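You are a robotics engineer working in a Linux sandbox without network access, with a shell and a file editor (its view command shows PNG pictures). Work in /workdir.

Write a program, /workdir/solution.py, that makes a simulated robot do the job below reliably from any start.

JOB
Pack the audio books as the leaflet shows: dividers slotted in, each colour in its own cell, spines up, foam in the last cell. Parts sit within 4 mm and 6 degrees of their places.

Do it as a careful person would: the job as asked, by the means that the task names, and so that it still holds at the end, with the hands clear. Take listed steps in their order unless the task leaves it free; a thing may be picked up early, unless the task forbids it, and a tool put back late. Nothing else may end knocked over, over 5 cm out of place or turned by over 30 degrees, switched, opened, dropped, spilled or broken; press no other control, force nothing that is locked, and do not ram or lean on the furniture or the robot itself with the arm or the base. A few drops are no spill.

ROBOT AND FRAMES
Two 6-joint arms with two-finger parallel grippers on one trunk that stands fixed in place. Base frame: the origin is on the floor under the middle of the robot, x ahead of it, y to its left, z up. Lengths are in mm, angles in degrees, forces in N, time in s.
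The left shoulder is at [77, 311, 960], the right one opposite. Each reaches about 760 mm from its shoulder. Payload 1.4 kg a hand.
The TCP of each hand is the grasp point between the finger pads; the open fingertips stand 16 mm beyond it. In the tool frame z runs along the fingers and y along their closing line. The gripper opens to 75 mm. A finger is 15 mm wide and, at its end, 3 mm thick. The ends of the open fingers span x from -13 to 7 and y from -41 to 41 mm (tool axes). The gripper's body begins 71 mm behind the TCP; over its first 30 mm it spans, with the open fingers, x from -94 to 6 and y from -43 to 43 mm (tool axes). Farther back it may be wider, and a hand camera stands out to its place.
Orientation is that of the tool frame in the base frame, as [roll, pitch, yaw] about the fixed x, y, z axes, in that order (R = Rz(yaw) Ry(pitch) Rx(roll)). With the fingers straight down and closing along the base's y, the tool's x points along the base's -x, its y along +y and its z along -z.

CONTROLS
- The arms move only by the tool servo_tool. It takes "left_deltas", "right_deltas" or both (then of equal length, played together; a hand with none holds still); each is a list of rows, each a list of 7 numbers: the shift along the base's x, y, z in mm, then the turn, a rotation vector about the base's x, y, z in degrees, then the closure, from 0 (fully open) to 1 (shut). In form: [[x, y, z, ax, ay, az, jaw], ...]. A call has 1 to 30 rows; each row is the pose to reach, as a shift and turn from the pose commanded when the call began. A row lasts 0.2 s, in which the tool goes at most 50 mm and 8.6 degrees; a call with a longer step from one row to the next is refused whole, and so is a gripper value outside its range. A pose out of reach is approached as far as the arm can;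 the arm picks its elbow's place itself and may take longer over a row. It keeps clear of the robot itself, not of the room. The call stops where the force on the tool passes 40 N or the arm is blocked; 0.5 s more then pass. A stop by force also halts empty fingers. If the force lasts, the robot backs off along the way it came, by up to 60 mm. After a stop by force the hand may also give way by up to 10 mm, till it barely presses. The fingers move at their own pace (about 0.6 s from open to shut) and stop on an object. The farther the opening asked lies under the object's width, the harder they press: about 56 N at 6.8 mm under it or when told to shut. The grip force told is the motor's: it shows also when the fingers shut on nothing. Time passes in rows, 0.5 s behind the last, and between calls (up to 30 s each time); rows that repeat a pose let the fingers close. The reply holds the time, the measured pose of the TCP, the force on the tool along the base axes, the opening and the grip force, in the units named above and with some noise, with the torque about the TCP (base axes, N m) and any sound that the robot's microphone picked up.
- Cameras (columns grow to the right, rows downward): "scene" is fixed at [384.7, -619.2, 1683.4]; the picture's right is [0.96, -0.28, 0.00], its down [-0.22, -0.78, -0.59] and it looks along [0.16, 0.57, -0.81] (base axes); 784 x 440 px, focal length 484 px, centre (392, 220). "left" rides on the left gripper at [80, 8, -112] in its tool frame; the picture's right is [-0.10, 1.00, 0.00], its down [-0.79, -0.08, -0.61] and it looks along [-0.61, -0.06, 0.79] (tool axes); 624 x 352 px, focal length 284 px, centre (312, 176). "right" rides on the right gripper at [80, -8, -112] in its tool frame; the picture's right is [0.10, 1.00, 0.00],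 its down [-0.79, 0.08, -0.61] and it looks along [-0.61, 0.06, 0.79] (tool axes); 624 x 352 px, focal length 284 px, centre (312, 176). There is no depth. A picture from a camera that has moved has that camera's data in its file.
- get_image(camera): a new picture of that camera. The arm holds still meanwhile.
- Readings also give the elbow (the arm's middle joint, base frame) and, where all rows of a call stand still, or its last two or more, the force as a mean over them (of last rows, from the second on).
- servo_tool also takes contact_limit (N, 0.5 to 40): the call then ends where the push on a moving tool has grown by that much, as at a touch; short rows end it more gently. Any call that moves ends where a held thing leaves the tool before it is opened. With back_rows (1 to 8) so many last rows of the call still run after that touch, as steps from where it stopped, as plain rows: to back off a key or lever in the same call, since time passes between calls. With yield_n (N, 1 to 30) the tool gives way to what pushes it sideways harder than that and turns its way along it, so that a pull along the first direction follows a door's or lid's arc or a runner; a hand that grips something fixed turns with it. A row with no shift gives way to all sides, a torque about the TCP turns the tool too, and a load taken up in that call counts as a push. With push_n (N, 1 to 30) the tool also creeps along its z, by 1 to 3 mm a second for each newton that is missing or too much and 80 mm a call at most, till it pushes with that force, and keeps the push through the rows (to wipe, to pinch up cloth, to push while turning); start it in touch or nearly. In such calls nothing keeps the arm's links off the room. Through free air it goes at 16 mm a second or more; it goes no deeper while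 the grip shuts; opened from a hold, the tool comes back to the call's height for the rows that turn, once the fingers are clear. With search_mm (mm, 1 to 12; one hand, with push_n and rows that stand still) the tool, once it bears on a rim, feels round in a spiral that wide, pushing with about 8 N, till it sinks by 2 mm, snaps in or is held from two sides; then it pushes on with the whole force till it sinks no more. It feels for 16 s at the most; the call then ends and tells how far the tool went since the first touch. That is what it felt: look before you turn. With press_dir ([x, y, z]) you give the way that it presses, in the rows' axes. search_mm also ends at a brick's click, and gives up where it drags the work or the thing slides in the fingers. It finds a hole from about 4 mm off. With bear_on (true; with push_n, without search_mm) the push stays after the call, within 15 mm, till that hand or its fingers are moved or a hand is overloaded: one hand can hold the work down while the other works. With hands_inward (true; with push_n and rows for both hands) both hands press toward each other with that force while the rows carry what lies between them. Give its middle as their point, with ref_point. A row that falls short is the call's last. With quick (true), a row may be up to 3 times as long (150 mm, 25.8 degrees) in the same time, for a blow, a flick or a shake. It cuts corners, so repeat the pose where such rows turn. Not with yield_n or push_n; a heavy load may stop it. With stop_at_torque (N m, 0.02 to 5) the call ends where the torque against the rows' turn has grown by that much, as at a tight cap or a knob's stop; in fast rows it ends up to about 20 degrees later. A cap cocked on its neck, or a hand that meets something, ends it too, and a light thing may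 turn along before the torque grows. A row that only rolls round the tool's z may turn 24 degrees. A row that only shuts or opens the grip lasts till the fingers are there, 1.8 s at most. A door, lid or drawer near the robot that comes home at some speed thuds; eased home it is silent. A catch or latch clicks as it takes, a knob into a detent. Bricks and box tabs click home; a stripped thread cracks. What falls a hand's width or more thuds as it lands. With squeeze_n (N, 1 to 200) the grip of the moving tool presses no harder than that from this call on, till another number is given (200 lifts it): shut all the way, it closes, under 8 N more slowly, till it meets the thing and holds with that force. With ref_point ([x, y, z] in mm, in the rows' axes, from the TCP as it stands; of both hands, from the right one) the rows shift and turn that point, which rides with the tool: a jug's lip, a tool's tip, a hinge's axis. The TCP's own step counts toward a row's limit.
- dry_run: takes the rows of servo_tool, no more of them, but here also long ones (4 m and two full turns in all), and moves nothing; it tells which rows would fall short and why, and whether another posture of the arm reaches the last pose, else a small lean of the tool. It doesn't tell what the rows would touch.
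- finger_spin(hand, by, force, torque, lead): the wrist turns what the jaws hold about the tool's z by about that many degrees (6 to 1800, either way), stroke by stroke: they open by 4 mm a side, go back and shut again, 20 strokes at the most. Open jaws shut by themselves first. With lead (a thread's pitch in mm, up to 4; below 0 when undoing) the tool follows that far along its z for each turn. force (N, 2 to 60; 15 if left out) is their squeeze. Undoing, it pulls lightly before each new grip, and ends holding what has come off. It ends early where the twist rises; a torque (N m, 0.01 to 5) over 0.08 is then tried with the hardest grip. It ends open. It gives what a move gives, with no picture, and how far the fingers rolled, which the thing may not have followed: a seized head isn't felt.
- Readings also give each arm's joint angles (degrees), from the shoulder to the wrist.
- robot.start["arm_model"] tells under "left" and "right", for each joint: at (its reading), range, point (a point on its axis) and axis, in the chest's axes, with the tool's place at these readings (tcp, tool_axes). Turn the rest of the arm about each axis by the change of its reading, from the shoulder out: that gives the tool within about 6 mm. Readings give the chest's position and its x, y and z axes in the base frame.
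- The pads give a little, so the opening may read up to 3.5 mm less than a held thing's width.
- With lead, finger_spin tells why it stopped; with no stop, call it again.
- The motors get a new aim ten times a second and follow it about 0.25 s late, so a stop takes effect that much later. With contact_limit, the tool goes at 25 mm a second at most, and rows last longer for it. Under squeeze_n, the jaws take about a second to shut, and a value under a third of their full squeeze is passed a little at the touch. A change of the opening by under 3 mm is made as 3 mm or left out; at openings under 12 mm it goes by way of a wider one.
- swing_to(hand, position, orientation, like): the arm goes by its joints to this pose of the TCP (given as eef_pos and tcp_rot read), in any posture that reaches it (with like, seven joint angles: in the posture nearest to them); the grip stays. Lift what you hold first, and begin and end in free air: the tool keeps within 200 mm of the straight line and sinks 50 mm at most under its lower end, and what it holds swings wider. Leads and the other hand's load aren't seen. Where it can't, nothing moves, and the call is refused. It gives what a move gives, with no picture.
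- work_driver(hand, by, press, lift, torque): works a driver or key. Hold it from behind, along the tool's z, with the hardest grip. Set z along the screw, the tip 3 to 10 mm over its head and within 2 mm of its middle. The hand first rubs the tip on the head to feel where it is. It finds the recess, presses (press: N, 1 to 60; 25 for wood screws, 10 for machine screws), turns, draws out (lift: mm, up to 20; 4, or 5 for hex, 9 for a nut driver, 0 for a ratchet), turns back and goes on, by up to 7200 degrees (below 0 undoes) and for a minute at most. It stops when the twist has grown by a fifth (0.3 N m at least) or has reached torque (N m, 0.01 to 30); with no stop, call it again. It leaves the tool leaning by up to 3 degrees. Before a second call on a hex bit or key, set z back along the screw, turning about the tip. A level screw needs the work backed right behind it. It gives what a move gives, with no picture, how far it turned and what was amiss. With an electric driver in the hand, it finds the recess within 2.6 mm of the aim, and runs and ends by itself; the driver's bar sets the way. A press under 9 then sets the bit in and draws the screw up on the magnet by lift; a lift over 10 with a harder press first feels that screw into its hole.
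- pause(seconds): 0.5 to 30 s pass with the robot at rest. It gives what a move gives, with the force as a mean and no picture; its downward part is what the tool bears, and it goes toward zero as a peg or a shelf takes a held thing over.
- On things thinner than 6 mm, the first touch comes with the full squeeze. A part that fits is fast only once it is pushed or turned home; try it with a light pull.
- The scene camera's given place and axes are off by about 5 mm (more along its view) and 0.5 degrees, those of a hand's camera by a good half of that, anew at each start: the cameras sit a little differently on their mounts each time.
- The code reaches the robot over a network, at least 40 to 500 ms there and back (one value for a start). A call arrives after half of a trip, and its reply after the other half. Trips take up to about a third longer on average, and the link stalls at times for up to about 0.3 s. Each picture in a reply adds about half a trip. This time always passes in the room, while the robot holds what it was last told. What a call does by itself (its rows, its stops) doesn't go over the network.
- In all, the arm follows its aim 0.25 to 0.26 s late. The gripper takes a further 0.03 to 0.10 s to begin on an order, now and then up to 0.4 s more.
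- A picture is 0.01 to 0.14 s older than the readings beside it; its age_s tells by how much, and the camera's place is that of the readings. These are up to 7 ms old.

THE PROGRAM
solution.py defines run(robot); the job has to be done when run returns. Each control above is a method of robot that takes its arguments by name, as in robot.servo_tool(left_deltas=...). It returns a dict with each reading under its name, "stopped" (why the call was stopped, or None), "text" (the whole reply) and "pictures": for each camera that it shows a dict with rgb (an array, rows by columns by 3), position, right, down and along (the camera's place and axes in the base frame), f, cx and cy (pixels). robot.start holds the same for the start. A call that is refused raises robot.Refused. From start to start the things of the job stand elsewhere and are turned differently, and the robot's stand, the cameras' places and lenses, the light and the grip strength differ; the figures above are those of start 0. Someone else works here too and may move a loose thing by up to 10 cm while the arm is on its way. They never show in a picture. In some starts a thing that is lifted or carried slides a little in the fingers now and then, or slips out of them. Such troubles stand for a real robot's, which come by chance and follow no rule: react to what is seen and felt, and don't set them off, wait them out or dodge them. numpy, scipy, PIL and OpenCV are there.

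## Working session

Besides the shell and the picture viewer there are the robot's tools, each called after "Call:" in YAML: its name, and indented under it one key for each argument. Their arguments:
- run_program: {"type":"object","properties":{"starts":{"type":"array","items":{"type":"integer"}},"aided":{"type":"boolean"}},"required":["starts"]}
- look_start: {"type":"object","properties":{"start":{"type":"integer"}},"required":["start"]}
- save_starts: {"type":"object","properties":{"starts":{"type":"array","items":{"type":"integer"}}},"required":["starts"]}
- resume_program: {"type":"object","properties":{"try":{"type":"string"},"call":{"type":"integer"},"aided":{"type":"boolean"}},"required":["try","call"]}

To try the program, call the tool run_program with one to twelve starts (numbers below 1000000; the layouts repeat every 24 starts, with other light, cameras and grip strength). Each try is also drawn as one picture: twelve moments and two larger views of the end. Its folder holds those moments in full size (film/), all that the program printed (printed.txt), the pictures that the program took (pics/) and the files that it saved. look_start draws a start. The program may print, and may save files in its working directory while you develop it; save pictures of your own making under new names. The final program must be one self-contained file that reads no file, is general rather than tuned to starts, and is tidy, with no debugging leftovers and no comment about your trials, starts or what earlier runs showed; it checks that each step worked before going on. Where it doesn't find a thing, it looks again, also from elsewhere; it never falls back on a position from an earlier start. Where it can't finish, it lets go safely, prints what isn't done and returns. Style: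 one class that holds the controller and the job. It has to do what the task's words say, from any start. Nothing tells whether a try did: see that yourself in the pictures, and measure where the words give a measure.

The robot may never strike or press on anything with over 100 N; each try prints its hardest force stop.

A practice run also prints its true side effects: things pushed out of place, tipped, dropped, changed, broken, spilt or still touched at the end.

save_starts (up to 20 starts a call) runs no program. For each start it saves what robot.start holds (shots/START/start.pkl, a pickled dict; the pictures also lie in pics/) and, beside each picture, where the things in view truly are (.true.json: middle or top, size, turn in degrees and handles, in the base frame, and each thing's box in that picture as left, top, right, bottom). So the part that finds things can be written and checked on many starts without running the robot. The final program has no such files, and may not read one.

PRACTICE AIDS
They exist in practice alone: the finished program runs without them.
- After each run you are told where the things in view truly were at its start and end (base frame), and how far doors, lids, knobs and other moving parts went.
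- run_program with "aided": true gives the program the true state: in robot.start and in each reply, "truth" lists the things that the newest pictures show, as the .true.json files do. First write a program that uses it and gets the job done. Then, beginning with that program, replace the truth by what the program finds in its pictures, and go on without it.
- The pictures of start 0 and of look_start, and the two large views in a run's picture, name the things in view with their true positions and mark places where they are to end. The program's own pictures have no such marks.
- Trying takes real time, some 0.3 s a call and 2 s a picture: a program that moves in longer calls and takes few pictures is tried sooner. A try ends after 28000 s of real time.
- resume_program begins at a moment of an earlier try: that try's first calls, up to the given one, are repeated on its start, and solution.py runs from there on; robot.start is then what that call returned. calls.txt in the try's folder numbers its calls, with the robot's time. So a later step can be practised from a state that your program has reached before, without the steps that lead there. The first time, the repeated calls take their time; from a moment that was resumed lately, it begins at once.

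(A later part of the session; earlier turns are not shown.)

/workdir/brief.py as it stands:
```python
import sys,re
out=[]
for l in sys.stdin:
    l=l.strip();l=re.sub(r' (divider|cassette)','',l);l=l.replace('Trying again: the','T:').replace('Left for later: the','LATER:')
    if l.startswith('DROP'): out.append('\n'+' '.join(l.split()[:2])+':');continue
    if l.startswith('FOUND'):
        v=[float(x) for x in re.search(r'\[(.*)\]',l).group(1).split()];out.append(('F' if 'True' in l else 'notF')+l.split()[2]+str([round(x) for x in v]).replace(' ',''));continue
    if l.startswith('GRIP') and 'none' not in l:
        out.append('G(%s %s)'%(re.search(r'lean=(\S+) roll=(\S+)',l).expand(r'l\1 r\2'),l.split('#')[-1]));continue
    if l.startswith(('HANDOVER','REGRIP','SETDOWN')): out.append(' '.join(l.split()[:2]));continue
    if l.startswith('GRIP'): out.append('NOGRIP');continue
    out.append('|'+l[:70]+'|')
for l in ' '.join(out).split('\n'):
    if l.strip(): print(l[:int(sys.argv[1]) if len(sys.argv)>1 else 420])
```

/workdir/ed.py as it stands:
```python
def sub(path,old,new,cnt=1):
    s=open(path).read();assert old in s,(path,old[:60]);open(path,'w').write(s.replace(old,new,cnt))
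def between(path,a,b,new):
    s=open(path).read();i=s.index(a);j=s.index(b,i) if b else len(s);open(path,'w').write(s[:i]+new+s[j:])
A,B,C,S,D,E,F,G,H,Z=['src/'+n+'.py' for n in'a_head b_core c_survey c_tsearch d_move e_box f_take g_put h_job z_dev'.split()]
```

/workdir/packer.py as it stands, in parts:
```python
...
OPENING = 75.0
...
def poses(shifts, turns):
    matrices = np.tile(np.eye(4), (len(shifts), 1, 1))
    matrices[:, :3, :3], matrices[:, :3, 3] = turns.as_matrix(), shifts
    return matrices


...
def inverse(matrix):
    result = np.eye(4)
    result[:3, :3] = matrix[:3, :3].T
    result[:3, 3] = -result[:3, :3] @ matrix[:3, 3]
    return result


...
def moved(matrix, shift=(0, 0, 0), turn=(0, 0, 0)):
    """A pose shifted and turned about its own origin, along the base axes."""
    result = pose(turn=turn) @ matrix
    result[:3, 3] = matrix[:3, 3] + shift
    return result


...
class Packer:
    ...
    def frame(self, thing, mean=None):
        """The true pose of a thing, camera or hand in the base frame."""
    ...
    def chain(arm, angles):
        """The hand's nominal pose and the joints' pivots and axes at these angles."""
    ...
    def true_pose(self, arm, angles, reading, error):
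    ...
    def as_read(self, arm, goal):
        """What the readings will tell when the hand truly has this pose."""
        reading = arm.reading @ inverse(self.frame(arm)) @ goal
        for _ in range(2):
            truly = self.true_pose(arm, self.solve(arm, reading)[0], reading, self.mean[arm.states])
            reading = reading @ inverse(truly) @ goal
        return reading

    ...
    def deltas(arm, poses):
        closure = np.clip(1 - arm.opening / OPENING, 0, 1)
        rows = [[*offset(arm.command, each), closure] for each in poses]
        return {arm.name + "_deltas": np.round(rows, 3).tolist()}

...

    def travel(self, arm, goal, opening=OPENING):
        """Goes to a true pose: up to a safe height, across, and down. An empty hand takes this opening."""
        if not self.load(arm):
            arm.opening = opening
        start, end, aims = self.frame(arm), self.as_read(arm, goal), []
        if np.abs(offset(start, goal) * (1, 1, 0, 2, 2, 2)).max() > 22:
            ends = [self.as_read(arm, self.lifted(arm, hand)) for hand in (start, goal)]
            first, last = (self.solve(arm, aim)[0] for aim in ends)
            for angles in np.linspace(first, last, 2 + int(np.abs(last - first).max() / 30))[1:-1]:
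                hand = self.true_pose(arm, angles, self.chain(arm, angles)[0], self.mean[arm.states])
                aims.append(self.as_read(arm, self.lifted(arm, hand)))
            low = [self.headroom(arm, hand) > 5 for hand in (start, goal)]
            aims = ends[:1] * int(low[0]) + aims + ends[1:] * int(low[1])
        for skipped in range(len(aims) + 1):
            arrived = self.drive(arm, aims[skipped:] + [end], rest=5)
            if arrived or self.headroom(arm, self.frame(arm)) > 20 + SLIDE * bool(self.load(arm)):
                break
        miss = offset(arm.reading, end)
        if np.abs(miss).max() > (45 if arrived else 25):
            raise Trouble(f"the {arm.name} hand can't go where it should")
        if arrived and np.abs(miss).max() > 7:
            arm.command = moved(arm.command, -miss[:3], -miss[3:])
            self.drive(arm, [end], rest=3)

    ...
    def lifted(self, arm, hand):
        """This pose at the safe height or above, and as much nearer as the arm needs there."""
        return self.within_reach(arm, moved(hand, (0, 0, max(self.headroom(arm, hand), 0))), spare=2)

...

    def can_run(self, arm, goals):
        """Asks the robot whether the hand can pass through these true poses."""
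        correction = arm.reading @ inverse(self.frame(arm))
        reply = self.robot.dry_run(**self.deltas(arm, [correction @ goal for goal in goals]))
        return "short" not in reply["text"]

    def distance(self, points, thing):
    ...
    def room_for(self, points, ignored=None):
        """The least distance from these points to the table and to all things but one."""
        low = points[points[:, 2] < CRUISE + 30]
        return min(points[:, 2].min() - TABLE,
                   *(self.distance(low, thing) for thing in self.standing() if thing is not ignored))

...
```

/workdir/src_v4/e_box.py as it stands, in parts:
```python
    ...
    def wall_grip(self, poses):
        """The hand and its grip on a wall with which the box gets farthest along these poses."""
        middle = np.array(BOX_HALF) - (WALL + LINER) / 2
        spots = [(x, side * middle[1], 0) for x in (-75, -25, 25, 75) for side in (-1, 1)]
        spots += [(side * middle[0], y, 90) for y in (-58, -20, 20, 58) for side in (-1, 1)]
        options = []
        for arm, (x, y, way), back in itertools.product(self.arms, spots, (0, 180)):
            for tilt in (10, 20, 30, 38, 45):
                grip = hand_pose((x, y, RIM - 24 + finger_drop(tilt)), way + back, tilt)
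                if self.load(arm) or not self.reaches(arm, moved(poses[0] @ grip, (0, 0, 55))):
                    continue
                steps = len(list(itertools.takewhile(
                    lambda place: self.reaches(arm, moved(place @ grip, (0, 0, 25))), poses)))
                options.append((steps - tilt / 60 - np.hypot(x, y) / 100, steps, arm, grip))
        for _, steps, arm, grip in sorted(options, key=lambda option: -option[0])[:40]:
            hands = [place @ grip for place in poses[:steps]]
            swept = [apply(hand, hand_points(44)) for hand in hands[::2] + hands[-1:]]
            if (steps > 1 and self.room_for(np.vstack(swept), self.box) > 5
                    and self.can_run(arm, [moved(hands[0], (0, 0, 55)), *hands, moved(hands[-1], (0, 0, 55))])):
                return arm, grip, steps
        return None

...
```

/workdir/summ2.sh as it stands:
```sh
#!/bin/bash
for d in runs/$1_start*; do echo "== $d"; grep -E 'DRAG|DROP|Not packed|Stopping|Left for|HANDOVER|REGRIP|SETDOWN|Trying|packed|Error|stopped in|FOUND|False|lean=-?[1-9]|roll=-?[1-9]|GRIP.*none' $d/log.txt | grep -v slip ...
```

Call:
run_program:
  starts: [221,218,222,223,224,225]
  aided: true

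```text
start 221: the program ran to its end; ended at 2395 s after 813 calls; force stops 0; side effects: none; picture: runs/030_start221/film.png
truly, at the start (base frame, mm): cassette box middle [635.0, 63.0, 768.0], turned -108.0 degrees; comb divider middle [495.0, 442.0, 770.0], turned 0.0 degrees; cross divider middle [495.0, 482.0, 770.0], turned 0.0 degrees; cross divider middle [495.0, -282.0, 770.0], turned 0.0 degrees; cross divider middle [495.0, -322.0, 770.0], turned 0.0 degrees; boxed cassette middle [429.0, -155.0, 781.0], turned -90.0 degrees; boxed cassette middle [561.0, 395.0, 781.0], turned -90.0 degrees; boxed cassette middle [561.0, -235.0, 781.0], turned -90.0 degrees; boxed cassette middle [561.0, 355.0, 781.0], turned -90.0 degrees; boxed cassette middle [429.0, -195.0, 781.0], turned -90.0 degrees; boxed cassette middle [429.0, 395.0, 781.0], turned -90.0 degrees; boxed cassette middle [429.0, -235.0, 781.0], turned -90.0 degrees; boxed cassette middle [561.0, 315.0, 781.0], turned -90.0 degrees; boxed cassette middle [429.0, 355.0, 781.0], turned -90.0 degrees; boxed cassette middle [561.0, -155.0, 781.0], turned -90.0 degrees; boxed cassette middle [429.0, -115.0, 781.0], turned -90.0 degrees
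truly, at the end (base frame, mm): cassette box middle [454.0, 25.0, 768.0], turned -88.0 degrees; comb divider middle [454.0, 25.0, 773.0], turned -88.0 degrees; cross divider middle [519.0, 371.0, 769.0], turned 0.0 degrees; cross divider middle [478.0, -280.0, 763.0], turned 2.0 degrees; cross divider middle [457.0, -16.0, 773.0], turned 2.0 degrees; boxed cassette middle [422.0, -179.0, 781.0], turned -88.0 degrees; boxed cassette middle [561.0, 395.0, 781.0], turned -90.0 degrees; boxed cassette middle [412.0, 148.0, 775.0], turned -91.0 degrees; boxed cassette middle [561.0, 355.0, 781.0], turned -90.0 degrees; boxed cassette middle [431.0, -219.0, 781.0], turned -88.0 degrees; boxed cassette middle [429.0, 390.0, 782.0], turned -90.0 degrees; boxed cassette middle [446.0, -255.0, 782.0], turned -88.0 degrees; boxed cassette middle [561.0, 315.0, 781.0], turned -90.0 degrees; boxed cassette middle [429.0, 355.0, 781.0], turned -90.0 degrees; boxed cassette middle [553.0, -176.0, 781.0], turned -88.0 degrees; boxed cassette middle [421.0, -139.0, 781.0], turned -88.0 degrees

start 218: the program ran to its end; ended at 1080 s after 366 calls; force stops 0; side effects: none; picture: runs/030_start218/film.png
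truly, at the start (base frame, mm): cassette box middle [597.0, 65.0, 768.0], turned -87.0 degrees; comb divider middle [495.0, 441.0, 770.0], turned 0.0 degrees; cross divider middle [495.0, 481.0, 770.0], turned 0.0 degrees; cross divider middle [495.0, -282.0, 770.0], turned 0.0 degrees; cross divider middle [495.0, -322.0, 770.0], turned 0.0 degrees; boxed cassette middle [429.0, -155.0, 781.0], turned -90.0 degrees; boxed cassette middle [561.0, 394.0, 781.0], turned -90.0 degrees; boxed cassette middle [561.0, -235.0, 781.0], turned -90.0 degrees; boxed cassette middle [561.0, 354.0, 781.0], turned -90.0 degrees; boxed cassette middle [429.0, -195.0, 781.0], turned -90.0 degrees; boxed cassette middle [429.0, 394.0, 781.0], turned -90.0 degrees; boxed cassette middle [429.0, -235.0, 781.0], turned -90.0 degrees; boxed cassette middle [561.0, 314.0, 781.0], turned -90.0 degrees; boxed cassette middle [429.0, 354.0, 781.0], turned -90.0 degrees; boxed cassette middle [561.0, -155.0, 781.0], turned -90.0 degrees; boxed cassette middle [429.0, -115.0, 781.0], turned -90.0 degrees
truly, at the end (base frame, mm): cassette box middle [451.0, 19.0, 768.0], turned -89.0 degrees; comb divider middle [452.0, 18.0, 773.0], turned -90.0 degrees; cross divider middle [519.0, 331.0, 770.0], turned 1.0 degrees; cross divider middle [453.0, -22.0, 773.0], turned 1.0 degrees; cross divider middle [503.0, -176.0, 782.0], turned 0.0 degrees; boxed cassette middle [429.0, -155.0, 781.0], turned -90.0 degrees; boxed cassette middle [561.0, 394.0, 781.0], turned -90.0 degrees; boxed cassette middle [561.0, -235.0, 781.0], turned -90.0 degrees; boxed cassette middle [561.0, 354.0, 781.0], turned -90.0 degrees; boxed cassette middle [429.0, -195.0, 781.0], turned -90.0 degrees; boxed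 cassette middle [429.0, 394.0, 781.0], turned -90.0 degrees; boxed cassette middle [429.0, -235.0, 781.0], turned -90.0 degrees; boxed cassette middle [561.0, 314.0, 781.0], turned -90.0 degrees; boxed cassette middle [429.0, 354.0, 781.0], turned -90.0 degrees; boxed cassette middle [561.0, -155.0, 781.0], turned -90.0 degrees; boxed cassette middle [429.0, -115.0, 781.0], turned -90.0 degrees

start 222: the program ran to its end; ended at 3118 s after 1163 calls; force stops 0; side effects: none; picture: runs/030_start222/film.png
truly, at the start (base frame, mm): cassette box middle [598.0, 40.0, 768.0], turned -106.0 degrees; comb divider middle [395.0, 392.0, 770.0], turned 0.0 degrees; cross divider middle [395.0, 432.0, 770.0], turned 0.0 degrees; cross divider middle [395.0, -332.0, 770.0], turned 0.0 degrees; cross divider middle [395.0, -372.0, 770.0], turned 0.0 degrees; boxed cassette middle [329.0, -205.0, 781.0], turned -90.0 degrees; boxed cassette middle [461.0, 345.0, 781.0], turned -90.0 degrees; boxed cassette middle [461.0, -285.0, 781.0], turned -90.0 degrees; boxed cassette middle [461.0, 305.0, 781.0], turned -90.0 degrees; boxed cassette middle [329.0, -245.0, 781.0], turned -90.0 degrees; boxed cassette middle [329.0, 345.0, 781.0], turned -90.0 degrees; boxed cassette middle [329.0, -285.0, 781.0], turned -90.0 degrees; boxed cassette middle [461.0, 265.0, 781.0], turned -90.0 degrees; boxed cassette middle [329.0, 305.0, 781.0], turned -90.0 degrees; boxed cassette middle [461.0, -205.0, 781.0], turned -90.0 degrees; boxed cassette middle [329.0, -165.0, 781.0], turned -90.0 degrees
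truly, at the end (base frame, mm): cassette box middle [421.0, -9.0, 768.0], turned -91.0 degrees; comb divider middle [421.0, -9.0, 773.0], turned -91.0 degrees; cross divider middle [421.0, 31.0, 773.0], turned -1.0 degrees; cross divider middle [420.0, -50.0, 773.0], turned -1.0 degrees; boxed cassette middle [479.0, 59.0, 784.0], turned -90.0 degrees; boxed cassette middle [480.0, 41.0, 784.0], turned -91.0 degrees; boxed cassette middle [364.0, 18.0, 784.0], turned -91.0 degrees; boxed cassette middle [478.0, 3.0, 784.0], turned -90.0 degrees; boxed cassette middle [478.0, -22.0, 784.0], turned -91.0 degrees; boxed cassette middle [480.0, -40.0, 784.0], turned -90.0 degrees; boxed cassette middle [480.0, -80.0, 784.0], turned -90.0 degrees; boxed cassette middle [478.0, -61.0, 784.0], turned -90.0 degrees; boxed cassette middle [363.0, 42.0, 784.0], turned -90.0 degrees; boxed cassette middle [367.0, 60.0, 784.0], turned -91.0 degrees; boxed cassette middle [364.0, 0.0, 784.0], turned -90.0 degrees; boxed cassette middle [367.0, -81.0, 812.0], turned -98.0 degrees

start 223: the program ran to its end; ended at 1156 s after 382 calls; force stops 0; side effects: none; picture: runs/030_start223/film.png
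truly, at the start (base frame, mm): cassette box middle [646.0, 90.0, 768.0], turned -89.0 degrees; comb divider middle [495.0, 442.0, 770.0], turned 0.0 degrees; cross divider middle [495.0, 482.0, 770.0], turned 0.0 degrees; cross divider middle [495.0, -282.0, 770.0], turned 0.0 degrees; cross divider middle [495.0, -322.0, 770.0], turned 0.0 degrees; boxed cassette middle [429.0, -155.0, 781.0], turned -90.0 degrees; boxed cassette middle [561.0, 395.0, 781.0], turned -90.0 degrees; boxed cassette middle [561.0, -235.0, 781.0], turned -90.0 degrees; boxed cassette middle [561.0, 355.0, 781.0], turned -90.0 degrees; boxed cassette middle [429.0, -195.0, 781.0], turned -90.0 degrees; boxed cassette middle [429.0, 395.0, 781.0], turned -90.0 degrees; boxed cassette middle [429.0, -235.0, 781.0], turned -90.0 degrees; boxed cassette middle [561.0, 315.0, 781.0], turned -90.0 degrees; boxed cassette middle [429.0, 355.0, 781.0], turned -90.0 degrees; boxed cassette middle [561.0, -155.0, 781.0], turned -90.0 degrees; boxed cassette middle [429.0, -115.0, 781.0], turned -90.0 degrees
truly, at the end (base frame, mm): cassette box middle [452.0, 22.0, 768.0], turned -89.0 degrees; comb divider middle [453.0, 22.0, 773.0], turned -89.0 degrees; cross divider middle [452.0, 63.0, 773.0], turned 1.0 degrees; cross divider middle [453.0, 22.0, 773.0], turned 1.0 degrees; cross divider middle [505.0, -164.0, 783.0], turned 0.0 degrees; boxed cassette middle [429.0, -155.0, 781.0], turned -90.0 degrees; boxed cassette middle [563.0, 387.0, 781.0], turned -89.0 degrees; boxed cassette middle [561.0, -235.0, 781.0], turned -90.0 degrees; boxed cassette middle [562.0, 348.0, 781.0], turned -90.0 degrees; boxed cassette middle [429.0, -195.0, 781.0], turned -90.0 degrees; boxed cassette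 middle [394.0, 192.0, 775.0], turned -90.0 degrees; boxed cassette middle [429.0, -235.0, 781.0], turned -90.0 degrees; boxed cassette middle [562.0, 308.0, 781.0], turned -90.0 degrees; boxed cassette middle [430.0, 347.0, 781.0], turned -90.0 degrees; boxed cassette middle [561.0, -154.0, 781.0], turned -90.0 degrees; boxed cassette middle [429.0, -115.0, 781.0], turned -90.0 degrees

start 224: the program ran to its end; ended at 2002 s after 647 calls; force stops 0; side effects: none; picture: runs/030_start224/film.png
truly, at the start (base frame, mm): cassette box middle [589.0, 17.0, 768.0], turned -97.0 degrees; comb divider middle [395.0, 392.0, 770.0], turned 0.0 degrees; cross divider middle [395.0, 432.0, 770.0], turned 0.0 degrees; cross divider middle [395.0, -332.0, 770.0], turned 0.0 degrees; cross divider middle [395.0, -372.0, 770.0], turned 0.0 degrees; boxed cassette middle [329.0, -205.0, 781.0], turned -90.0 degrees; boxed cassette middle [461.0, 345.0, 781.0], turned -90.0 degrees; boxed cassette middle [461.0, -285.0, 781.0], turned -90.0 degrees; boxed cassette middle [461.0, 305.0, 781.0], turned -90.0 degrees; boxed cassette middle [329.0, -245.0, 781.0], turned -90.0 degrees; boxed cassette middle [329.0, 345.0, 781.0], turned -90.0 degrees; boxed cassette middle [329.0, -285.0, 781.0], turned -90.0 degrees; boxed cassette middle [461.0, 265.0, 781.0], turned -90.0 degrees; boxed cassette middle [329.0, 305.0, 781.0], turned -90.0 degrees; boxed cassette middle [461.0, -205.0, 781.0], turned -90.0 degrees; boxed cassette middle [329.0, -165.0, 781.0], turned -90.0 degrees
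truly, at the end (base frame, mm): cassette box middle [393.0, 17.0, 768.0], turned -86.0 degrees; comb divider middle [393.0, 16.0, 773.0], turned -86.0 degrees; cross divider middle [392.0, 57.0, 773.0], turned 4.0 degrees; cross divider middle [426.0, -266.0, 781.0], turned 0.0 degrees; cross divider middle [396.0, -24.0, 773.0], turned 4.0 degrees; boxed cassette middle [329.0, -205.0, 781.0], turned -90.0 degrees; boxed cassette middle [461.0, 344.0, 781.0], turned -89.0 degrees; boxed cassette middle [461.0, -286.0, 781.0], turned -90.0 degrees; boxed cassette middle [461.0, 305.0, 781.0], turned -90.0 degrees; boxed cassette middle [329.0, -245.0, 781.0], turned -90.0 degrees; boxed cassette middle [314.0, 164.0, 748.0], turned 112.0 degrees; boxed cassette middle [329.0, -285.0, 781.0], turned -90.0 degrees; boxed cassette middle [461.0, 265.0, 781.0], turned -90.0 degrees; boxed cassette middle [329.0, 305.0, 781.0], turned -90.0 degrees; boxed cassette middle [461.0, -205.0, 781.0], turned -90.0 degrees; boxed cassette middle [329.0, -165.0, 781.0], turned -90.0 degrees

start 225: the program ran to its end; ended at 1754 s after 528 calls; force stops 0; side effects: tapes blue1 on the floor; picture: runs/030_start225/film.png
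truly, at the start (base frame, mm): cassette box middle [647.0, 33.0, 768.0], turned 87.0 degrees; comb divider middle [495.0, 392.0, 770.0], turned 0.0 degrees; cross divider middle [495.0, 432.0, 770.0], turned 0.0 degrees; cross divider middle [495.0, -332.0, 770.0], turned 0.0 degrees; cross divider middle [495.0, -372.0, 770.0], turned 0.0 degrees; boxed cassette middle [429.0, -205.0, 781.0], turned -90.0 degrees; boxed cassette middle [561.0, 345.0, 781.0], turned -90.0 degrees; boxed cassette middle [561.0, -285.0, 781.0], turned -90.0 degrees; boxed cassette middle [561.0, 305.0, 781.0], turned -90.0 degrees; boxed cassette middle [429.0, -245.0, 781.0], turned -90.0 degrees; boxed cassette middle [429.0, 345.0, 781.0], turned -90.0 degrees; boxed cassette middle [429.0, -285.0, 781.0], turned -90.0 degrees; boxed cassette middle [561.0, 265.0, 781.0], turned -90.0 degrees; boxed cassette middle [429.0, 305.0, 781.0], turned -90.0 degrees; boxed cassette middle [561.0, -205.0, 781.0], turned -90.0 degrees; boxed cassette middle [429.0, -165.0, 781.0], turned -90.0 degrees
truly, at the end (base frame, mm): cassette box middle [449.0, -8.0, 768.0], turned 90.0 degrees; comb divider middle [448.0, -8.0, 773.0], turned -90.0 degrees; cross divider middle [448.0, 32.0, 773.0], turned 0.0 degrees; cross divider middle [448.0, -9.0, 773.0], turned 0.0 degrees; cross divider middle [498.0, -260.0, 770.0], turned 0.0 degrees; boxed cassette middle [429.0, -205.0, 781.0], turned -90.0 degrees; boxed cassette middle [561.0, 345.0, 781.0], turned -90.0 degrees; boxed cassette middle [561.0, -285.0, 781.0], turned -90.0 degrees; boxed cassette middle [561.0, 305.0, 781.0], turned -90.0 degrees; boxed cassette middle [429.0, -245.0, 781.0], turned -90.0 degrees; boxed cassette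 middle [429.0, -285.0, 781.0], turned -90.0 degrees; boxed cassette middle [561.0, 265.0, 781.0], turned -90.0 degrees; boxed cassette middle [429.0, 305.0, 781.0], turned -90.0 degrees; boxed cassette middle [561.0, -205.0, 781.0], turned -90.0 degrees; boxed cassette middle [429.0, -165.0, 781.0], turned -90.0 degrees; boxed cassette middle [561.0, -245.0, 781.0], turned -90.0 degrees
```

```bash
cd /workdir; ./summ2.sh 030 26
```

```text
== runs/030_start218
DROP cross: notF56[491,340,764,-4,-2,1] notF115[636,187,823,-47,-37,80] notF77[648,227,812,45,-41,-80] F256[500,-276,775,23,0,0] notF160[453,-18,752,-44,0,0] notF140[837,139,761,-62,-36,71] notF201[873,-10,748,61,-42,-68] notF156[749,90,742,-40,-38,83] notF73[504,335,754,5,0,0] |LATER: cross isn't found| 
DROP cross: F685[509,-194,819,-90,1,0] G(l0 r90 153) HANDOVER cross 
DROP cross: notF68[493,-190,833,-174,1,0] notF163[746,-34,744,48,-40,-77] notF-50[498,340,758,8,-1,0] notF125[519,-267,744,-2,0,0] F326[451,18,750,-1,0,0] |T: far end of the cross doesn't go in| notF134[495,342,769,-3,-1,0] notF95[665,99,804,-82,18,37] notF54[570,486,815,37,-37,-85] notF202[526,-278,766,24,-2,-1] notF220[413,100,798,-4,-1,1] F303[856,218,750,57,-39,-71] |T: fingers missed the cross| F562[879,173,740,
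== runs/030_start221
DROP cross: notF160[485,410,797,35,0,0] notF113[644,161,810,-80,17,41] notF17[487,372,769,6,0,0] notF56[725,-105,748,37,-46,-85] notF152[436,-69,750,-5,0,2] F281[731,221,741,41,-42,-83] notF234[720,-18,754,46,-31,-78] notF219[728,136,745,41,-40,-82] notF161[500,411,790,15,-2,-1] G(l-30 r0 144) |T: fingers missed the cross| notF194[487,383,762,0,2,0] notF180[488,377,758,-4,5,0] notF202[488,379,811,-179,2,2] notF69[492
DROP cross: F574[489,-243,760,86,0,0] NOGRIP |DRAG True cross to [ 495.3 -253.4  759.7] #344| |T: cross can't be gripped where it is| F527[490,-244,747,62,0,0] NOGRIP |DRAG False cross to [ 490.3 -243.7  747.4] #350| NOGRIP NOGRIP |T:re is no room to set the yellow down| |T:re is no room to set the yellow down| |T:re is no room to set the yellow down| |T:re is no room to set the yellow down| NOGRIP |DRAG False cross 
DROP cross: F406[473,-281,747,-35,-1,2] G(l22 r0 530) |T: right hand doesn't get to its place| F387[472,-258,787,152,3,0] G(l0 r180 554) |T: right hand doesn't get to its place| F467[473,-282,746,-33,-1,1] G(l12 r0 577) |T: right hand doesn't get to its place| |!! call 593 1780.4 stopped in row 6 (right hand): the held thing left | |T: right hand ran into something| F444[473,-282,746,-34,-1,1] G(l12 r0 601) |T: right
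== runs/030_start222
DROP cross: F246[441,329,762,-20,0,0] G(l0 r0 86) REGRIP cross 
DROP cross: F723[414,-296,746,-10,0,0] G(l0 r0 163) REGRIP cross 
DROP red: F537[480,320,816,0,0,2] 
DROP yellow: F773[495,-127,745,-28,0,-1] G(l22 r0 308) |T: fingers missed the yellow| F677[496,-103,740,-1,0,0] G(l22 r0 324) |T: fingers missed the yellow| F729[496,-101,740,-1,1,0] G(l12 r0 339) |LATER: fingers missed the yellow| 
DROP white: F184[489,154,749,-43,-5,8] G(l0 r0 417) |T: fingers missed the white| F173[490,154,746,-36,-7,8] G(l30 r0 434) |T: white isn't where it was| notF82[490,154,750,-37,-9,10] F175[489,154,749,-42,-9,9] NOGRIP |DRAG False white to [489.4 154.1 748.8] #451| |LATER: white can't be gripped where it is| 
DROP green: F306[379,126,752,-77,22,-33] G(l0 r-90 491) HANDOVER green 
DROP green: F414[444,-158,746,0,0,1] 
DROP orange: F351[498,-100,740,0,0,-1] G(l12 r0 625) 
DROP purple: F607[315,191,740,0,0,-4] notF-89[639,-107,745,-30,-28,86] notF-34[634,2,750,42,-26,-80] notF22[464,537,758,37,-3,-82] notF42[456,-468,786,-72,25,57] notF-176[225,-131,746,-10,21,-90] notF-117[838,441,750,46,-39,-79] notF37[525,-438,744,-28,0,2] notF104[806,95,750,-50,-36,57] notF-37[541,-37,816,68,5,-59] |LATER: yellow isn't found| notF95[493,156,752,-38,-12,8] F137[495,155,748,-37,2,6] G(l0 r0 790) |T: 
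== runs/030_start223
DROP comb: F235[476,427,753,5,0,0] NOGRIP |DRAG False comb to [476.4 427.  753. ] #59| G(l0 r0 59) SETDOWN blue |T: comb can't be gripped where it is| F494[492,442,747,20,0,1] 
DROP cross: F537[495,465,763,62,2,4] G(l0 r-90 121) |T: fingers missed the cross| F329[483,468,762,86,15,15] NOGRIP |DRAG True cross to [483.4 515.9 761.8] #140| |T: cross can't be gripped where it is| F685[486,502,764,89,15,15] G(l0 r-90 148) HANDOVER cross |T: cross caught on the rim| 
DROP cross: notF145[470,-153,793,29,0,0] notF106[482,-161,787,14,-1,1] notF73[471,386,770,2,1,1] notF156[399,-42,799,17,1,2] notF121[407,-56,750,-7,0,1] notF106[900,484,756,-57,-39,71] notF142[730,34,742,-34,36,-82] notF45[721,101,742,-47,-42,79] notF91[479,-165,785,10,0,0] G(l-22 r0 292) |T: fingers missed the cross| notF124[471,-166,789,8,0,0] notF23[721,-82,747,-47,-41,82] notF15[471,386,788,4,1,0] notF201[504,-24
== runs/030_start224
DROP comb: F351[403,370,750,15,0,0] NOGRIP |DRAG False comb to [402.6 369.8 749.5] #67| G(l0 r0 67) 
DROP blue: F758[308,200,750,90,-2,0] G(l0 r-90 84) |T: left hand doesn't get to its place| F706[308,200,750,90,-1,-1] G(l0 r-90 97) |T: left hand doesn't get to its place| F691[308,200,749,89,-2,-1] G(l0 r-90 110) |T: left hand doesn't get to its place| 
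DROP cross: F545[418,375,750,25,0,0] G(l-12 r0 158) 
DROP cross: notF218[385,-258,760,-2,1,0] notF210[409,-259,760,-2,0,-1] notF-28[469,593,750,-21,-32,88] notF210[374,-256,761,2,0,-1] F370[406,41,801,-14,0,1] |T: fingers missed the cross| notF-83[403,46,798,-37,0,1] F287[405,42,800,-20,-2,1] |T: fingers missed the cross| F338[407,42,802,-19,0,1] |T: fingers missed the cross| notF230[384,43,807,-22,0,1] F307[374,40,800,-20,-4,1] |T: fingers missed the cross| F279[399,4
== runs/030_start225
DROP comb: F450[489,387,748,27,-1,0] NOGRIP |DRAG False comb to [489.2 386.8 747.7] #63| G(l-12 r0 63) G(l-12 r0 63) 
DROP blue: notF-15[324,189,740,-13,-12,89] notF101[303,225,742,-10,-10,89] notF-60[344,345,747,-1,2,90] notF-6[631,-433,751,-1,-15,2] notF-122[685,102,763,-60,-21,68] notF-16[960,424,755,-72,-29,55] notF69[824,-91,770,88,15,-25] notF12[878,-45,748,-56,-38,68] notF15[338,199,750,-14,-3,89] |T: blue isn't found| G(l-12 r0 139) 
DROP cross: F523[498,303,819,90,0,0] G(l0 r-90 183) HANDOVER cross 
DROP cross: notF166[476,-258,758,-9,-1,0] notF175[512,-315,761,20,3,0] notF26[558,490,757,25,-24,-88] notF184[474,-260,761,-13,0,0] notF88[416,-1,802,-16,0,0] notF86[959,465,766,69,-26,-56] notF230[722,-65,747,-42,-38,82] notF84[724,68,749,41,-36,-82] notF-174[488,-295,798,-38,0,0] |LATER: cross isn't found| notF55[470,-269,836,140,0,0] notF183[473,-258,759,-10,0,0] notF2[511,376,827,29,-21,-86] notF-60[474,-246,835,
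```

```bash
cd /workdir; grep -n -A22 'GRIP blue.*roll=-90' runs/030_start224/log.txt | head -34 | cut -c1-200; grep -B3 -A3 'DROP blue' runs/030_start225/log.txt | cut -c1-200;  grep -B3 -A3 'DROP blue' runs/030_start224/log.txt | cut -c1-200
```

```text
90:GRIP blue cassette left at=[-30.    0.   25.5] tilt=24 lean=0 roll=-90 open=75 serves=False cost=402 #84
91-      fit 59 view 25 left rackx22 m=0.43 z=3.3
92-   !! call 88 237.7 left hand out of reach, approached as far as the arm can: row 4 (row 4: the arm would meet the robot's body; short by 10.0 mm and 0.0 degrees) [[284.8, 166.1, 801.4]]
93-      try [  1.9   4.4 -15.3  -1.5   1.1   0.3] [0. 0. 0. 0. 0. 0.]
94-Trying again: the left hand doesn't get to its place
95-      fit 60 view 26 left rackx21 m=0.44 z=2.0
96-      fit 61 view 27 left rackx21 m=0.45 z=2.4
97-      fit 62 view 28 left rackx21 m=0.41 z=3.7
98-SEARCH 3 blue cassette [310.1 199.5 747. ]
99-      fit 63 view 26 left cassettex1 m=0.88 z=1.1
100-      fit 64 view 27 left cassettex1 m=0.38 z=1.0
101-      fit 65 view 28 left cassettex1 m=0.40 z=0.5
102-FOUND True 706 blue cassette [308.5 200.2 750.2  90.   -1.1  -0.7] m=0.40
103:GRIP blue cassette left at=[-30.    0.   25.5] tilt=24 lean=0 roll=-90 open=75 serves=False cost=403 #97
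104-      fit 66 view 29 left rackx22 m=0.41 z=2.6
105-   !! call 101 282.1 left hand out of reach, approached as far as the arm can: row 4 (row 4: the arm would meet the robot's body; short by 8.0 mm and 0.0 degrees) [[283.2, 166.9, 801.7]]
106-      try [  3.1   4.3 -15.3  -0.6   0.7   0.8] [0. 0. 0. 0. 0. 0.]
107-Trying again: the left hand doesn't get to its place
108-      fit 67 view 30 left rackx21 m=0.47 z=1.7
109-      fit 68 view 31 left rackx21 m=0.44 z=2.0
110-      fit 69 view 32 left rackx21 m=0.44 z=2.7
111-SEARCH 4 blue cassette [309.6 199.8 747.5]
112-      fit 70 view 30 left cassettex1 m=0.83 z=1.1
113-      fit 71 view 31 left cassettex1 m=0.55 z=1.3
114-      fit 72 view 32 left cassettex1 m=0.50 z=0.4
115-FOUND True 691 blue cassette [308.5 199.8 749.4  89.3  -1.6  -0.8] m=0.50
116:GRIP blue cassette left at=[-30.    0.   25.5] tilt=24 lean=0 roll=-90 open=75 serves=False cost=407 #110
117-      fit 73 view 33 left rackx22 m=0.42 z=2.7
118-   !! call 114 325.9 left hand out of reach, approached as far as the arm can: row 4 (row 4: the arm would meet the robot's body; short by 8.0 mm and 0.0 degrees) [[283.4, 167.0, 801.4]]
119-      try [  3.7   4.8 -15.   -0.5   0.6   0.7] [0. 0. 0. 0. 0. 0.]
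120-Trying again: the left hand doesn't get to its place
121-GRIP comb divider left at=[-62.    0.   46.8] tilt=8 lean=0 roll=0 open=22 serves=True cost=8 #116
122-      fit 74 view 34 left rackx9 m=0.44 z=3.6
123-      try [ 0.7 -0.1  1.   0.1  0.2 -0.1] [0. 0. 0. 0. 0. 0.]
      try [ 0.8 -1.5  0.7  0.4  0.4  0.1] [-0.1  0.6  1.4  0.  -0.   0.1]
   closed 16.3
   glide [-72.5 352.  120.3] [ 36.5 350.8 120.4] #71
DROP blue cassette [388.5, 149.7, 919.1]
Trying again: the blue cassette slipped out of the fingers
   !! call 74 210.7 heard: thud [[388.4, 149.3, 919.2]]
      fit 53 view 20 left rackx21 m=0.53 z=3.1
      try [-1.2 -0.4  2.4  0.3  0.4  0.2] [0. 0. 0. 0. 0. 0.]
   closed 16.3
   glide [-128.5  345.2  121.6] [-19.6 339.6 121.5] #74
DROP blue cassette [351.5, 153.5, 919.9]
Trying again: the blue cassette slipped out of the fingers
      fit 53 view 22 left rackx21 m=0.46 z=2.6
      fit 54 view 23 left rackx21 m=0.45 z=3.8
```

View /workdir/runs/030_start222/film.png

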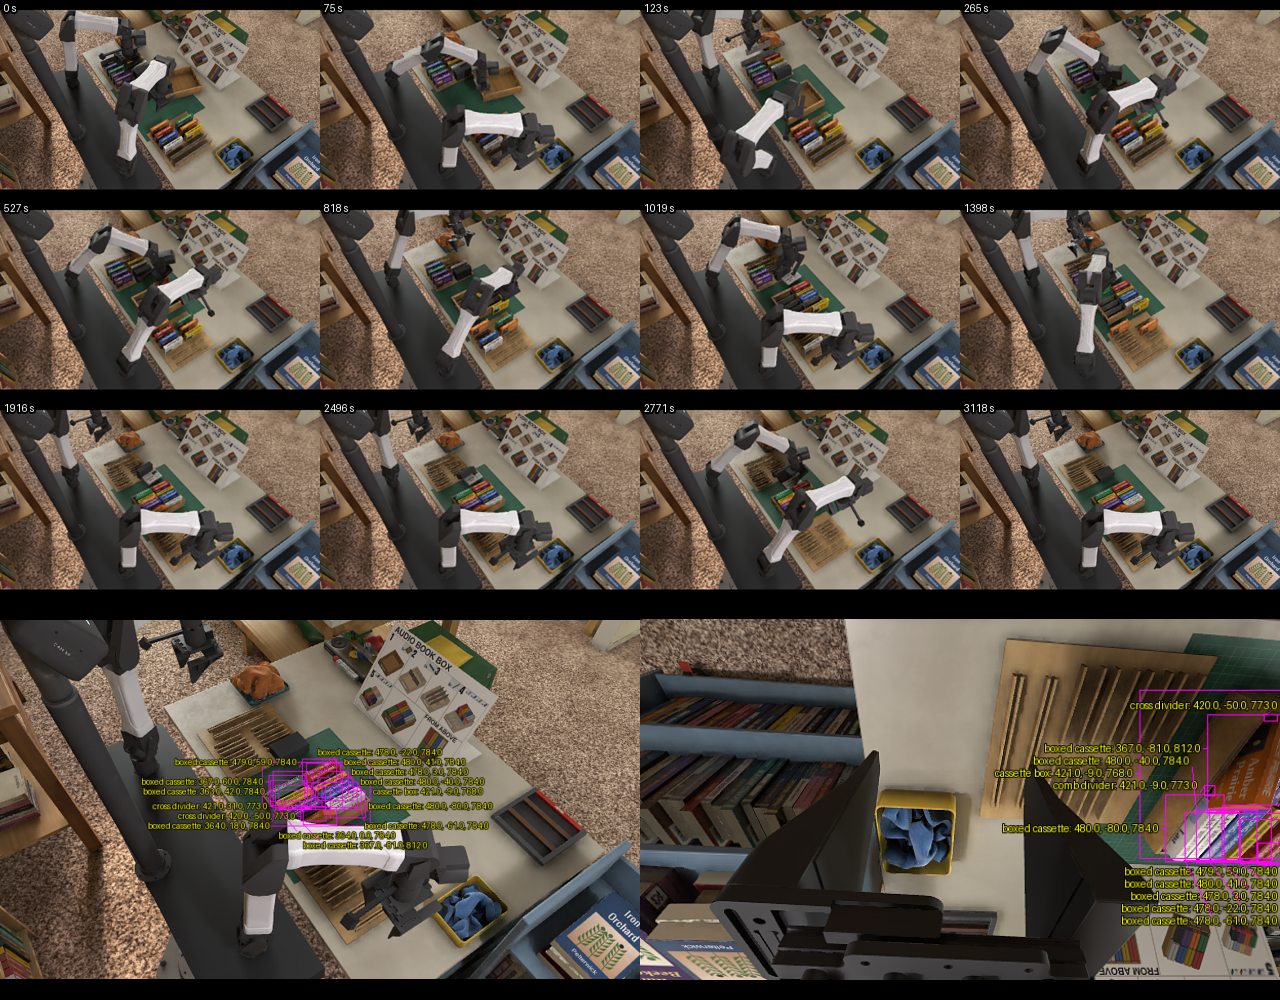

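```bash
cd /workdir; for f in runs/0{1,2}*_start*/log.txt runs/030*/log.txt; do grep -H -B2 'left the' $f | grep -B2 'left the' | awk -v f=$f '{a[NR%3]=$0} /left the/{print substr(f,6,12), substr(a[(NR+2)%3],index(a[(NR+2)%3],"txt")+4,46), "|", substr($0,index($0,"call"),34), substr($0,index($0,"[["),26)}'; done | head -60
```

```text
010_start55/    closed 16.2 | call 591 1066.8 stopped in row 5 ( [[424.2, 272.6, 859.1]]
010_start58/    closed 16.2 | call 498 954.7 stopped in row 7 (l [[424.6, 275.1, 881.7]]
014_start55/    closed 16.4 | call 520 865.8 stopped in row 8 (l [[431.8, 314.8, 880.9]]
015_start13/    closed 16.2 | call 191 343.4 stopped in row 8 (l [[547.3, 354.5, 858.4]]
015_start2/l    closed 16.2 | call 183 299.4 stopped in row 6 (l [[544.7, 348.0, 853.3]]
020_start101    closed 16.2 | call 348 641.6 stopped in row 8 (r [[419.2, -237.0, 870.4]]
024_start106    closed 16.3 | call 317 582.5 stopped in row 6 (l [[543.1, 315.7, 855.1]]
024_start106    closed 16.3 | call 400 738.7 stopped in row 6 (l [[428.5, 356.7, 860.9]]
025_start107    glide [-132.7  298.9  122.3] [-23.7 297.3 1 | call 483 938.4 heard: thud | stopp [[369.1, 111.3, 937.4]]
025_start110    glide [ -89.7 -373.7  121.9] [ 145.2 -369.  | call 142 318.8 heard: thud | stopp [[396.0, -248.9, 905.9]]
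025_start111    closed 16.2 | call 330 592.6 stopped in row 6 (l [[546.8, 319.8, 874.3]]
025_start111    closed 16.2 | call 453 829.0 stopped in row 13 ( [[423.2, -122.4, 894.1]]
025_start117    closed 16.3 | call 180 347.8 stopped in row 6 (r [[394.8, -150.9, 854.9]]
027_start214    closed 16.1 | call 326 612.9 stopped in row 6 (l [[542.1, 259.8, 869.1]]
027_start214    closed 16.4 | call 469 889.0 stopped in row 7 (r [[561.1, -242.3, 863.1]]
027_start215       try [-0.9  1.5  0.   0.  -0.4  0.1] [ 6. | call 564 1071.2 stopped in row 2 ( [[720.1, 289.4, 793.8]]
028_start217       try [-0.8 -1.   0.3  0.  -0.2  0.2] [-2. | call 951 2795.3 stopped in row 2 ( [[503.1, 241.0, 827.4]]
028_start218    closed 16.3 | call 637 1549.4 stopped in row 7 ( [[431.6, -107.1, 861.3]]
030_start221 Trying again: the right hand doesn't get to it | call 593 1780.4 stopped in row 6 ( [[410.2, -263.5, 835.1]]
```

```bash
cd /workdir; grep -A48 'DROP yellow' runs/030_start222/log.txt | grep -v '^      fit.*cassettex1' | cut -c1-170 | tail -32
```

```text
GRIP yellow cassette right at=[-5.  -3.  64.4] tilt=12 lean=22 roll=0 open=45 serves=True cost=71 #308
      fit 243 view 109 right rackx22 m=0.56 z=3.3
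      try [ 1.4 -1.3  2.7  0.2  0.3  0. ] [0. 0. 0. 0. 0. 0.]
   closed 27.3
Trying again: the fingers missed the yellow cassette
      fit 244 view 110 right rackx21 m=0.58 z=2.0
      fit 245 view 111 right rackx21 m=0.58 z=3.1
      fit 246 view 112 right rackx21 m=0.55 z=3.4
SEARCH 5 yellow cassette [ 496.  -126.7  744.5]
FOUND True 677 yellow cassette [ 495.6 -103.2  739.8   -0.9    0.4   -0.4] m=0.72
GRIP yellow cassette right at=[-5.  -3.  64.4] tilt=12 lean=22 roll=0 open=45 serves=True cost=66 #324
      fit 250 view 113 right rackx22 m=0.58 z=3.3
      try [ 1.4 -1.1  1.2  0.4  0.6 -0.3] [ 0.1  0.3  1.3  0.  -0.1  0. ]
   closed 30.5
Trying again: the fingers missed the yellow cassette
      fit 251 view 114 right rackx21 m=0.56 z=2.0
      fit 252 view 115 right rackx21 m=0.57 z=2.4
      fit 253 view 116 right rackx21 m=0.57 z=2.5
SEARCH 6 yellow cassette [ 496.  -102.3  739.8]
FOUND True 729 yellow cassette [ 495.5 -101.4  740.2   -1.4    0.7   -0.3] m=0.62
GRIP yellow cassette right at=[-5.  -1.7 66.9] tilt=12 lean=12 roll=0 open=40 serves=True cost=47 #339
      fit 257 view 117 right rackx22 m=0.57 z=3.4
      try [ 1.4 -1.   0.6  0.2  0.3  0.1] [ 0.3  0.4  1.8  0.3 -0.3 -0.1]
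   closed 27.8
Left for later: the fingers missed the yellow cassette
GRIP blue cassette left at=[-12.    0.   69.4] tilt=18 lean=0 roll=0 open=36 serves=True cost=18 #347
      fit 258 view 118 left rackx7 m=0.71 z=1.6
      try [ 1.5 -0.  -0.2  0.2  0.1  0.1] [ 3.3  0.7  2.2 -0.5 -0.8 -0.1]
   closed 16.2
   glide [-151.   350.6  122.6] [-42.  351.5 122.9] #354
      fit 259 view 119 right boxx8 m=0.61 z=2.2
      fit 260 view 120 left boxx8 m=0.53 z=1.3
```

```bash
cd /workdir; export OMP_NUM_THREADS=1 OPENBLAS_NUM_THREADS=1
python3 - <<'E'
from ed import *
sub(D,'''    def travel(self, arm, goal, opening=OPENING):
        """Goes to a true pose: up to a safe height, across, and down. An empty hand takes this opening."""
''','''    def travel(self, arm, goal, opening=OPENING, askew=0.0):
        """Goes to a true pose: up to a safe height, across (turned askew, if asked), and down.

        An empty hand takes this opening.
        """
''')
sub(D,'''            for angles in np.linspace(first, last, 2 + int(np.abs(last - first).max() / 30))[1:-1]:
                hand = self.true_pose(arm, angles, self.chain(arm, angles)[0], self.mean[arm.states])
                aims.append(self.as_read(arm, self.lifted(arm, hand)))
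''','''            shares = np.linspace(0, 1, 2 + int(np.abs(last - first).max() / 30))[1:-1]
            for share in (0.1, 0.45, 0.8) if askew else shares:
                angles = first + share * (last - first)
                hand = self.true_pose(arm, angles, self.chain(arm, angles)[0], self.mean[arm.states])
                aims.append(self.as_read(arm, self.lifted(arm, moved(hand, turn=(0, 0, askew)))))
''')
sub(D,'''    def can_run(self, arm, goals):
        """Asks the robot whether the hand can pass through these true poses."""
        correction = arm.reading @ inverse(self.frame(arm))
        reply = self.robot.dry_run(**self.deltas(arm, [correction @ goal for goal in goals]))
        return "short" not in reply["text"]
''','''    def rehearse(self, arm, goals):
        """What the robot says about taking the hand through these true poses."""
        correction = arm.reading @ inverse(self.frame(arm))
        return self.robot.dry_run(**self.deltas(arm, [correction @ goal for goal in goals]))["text"]
''')
sub(E,'''            if (steps > 1 and self.room_for(np.vstack(swept), self.box) > 5
                    and self.can_run(arm, [moved(hands[0], (0, 0, 55)), *hands, moved(hands[-1], (0, 0, 55))])):
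''','''            way = [moved(hands[0], (0, 0, 55)), *hands, moved(hands[-1], (0, 0, 55))]
            if steps > 1 and self.room_for(np.vstack(swept), self.box) > 5 and "short" not in self.rehearse(arm, way):
''') if False else None
E
grep -n "can_run" src/*; grep -n "hands = \[place @ grip" -A5 src/e_box.py; grep -rhE "meet|would" runs/0[012]*/log.txt | sed 's/.*(row [0-9]*: //' | cut -d';' -f1 | sort | uniq -c
```

```text
src/e_box.py:50:                    and self.can_run(arm, [moved(hands[0], (0, 0, 55)), *hands, moved(hands[-1], (0, 0, 55))])):
47:            hands = [place @ grip for place in poses[:steps]]
48-            swept = [apply(hand, hand_points(44)) for hand in hands[::2] + hands[-1:]]
49-            if (steps > 1 and self.room_for(np.vstack(swept), self.box) > 5
50-                    and self.can_run(arm, [moved(hands[0], (0, 0, 55)), *hands, moved(hands[-1], (0, 0, 55))])):
51-                return arm, grip, steps
52-        return None
    113 the arm would meet the other arm
      9 the arm would meet the robot's body
```

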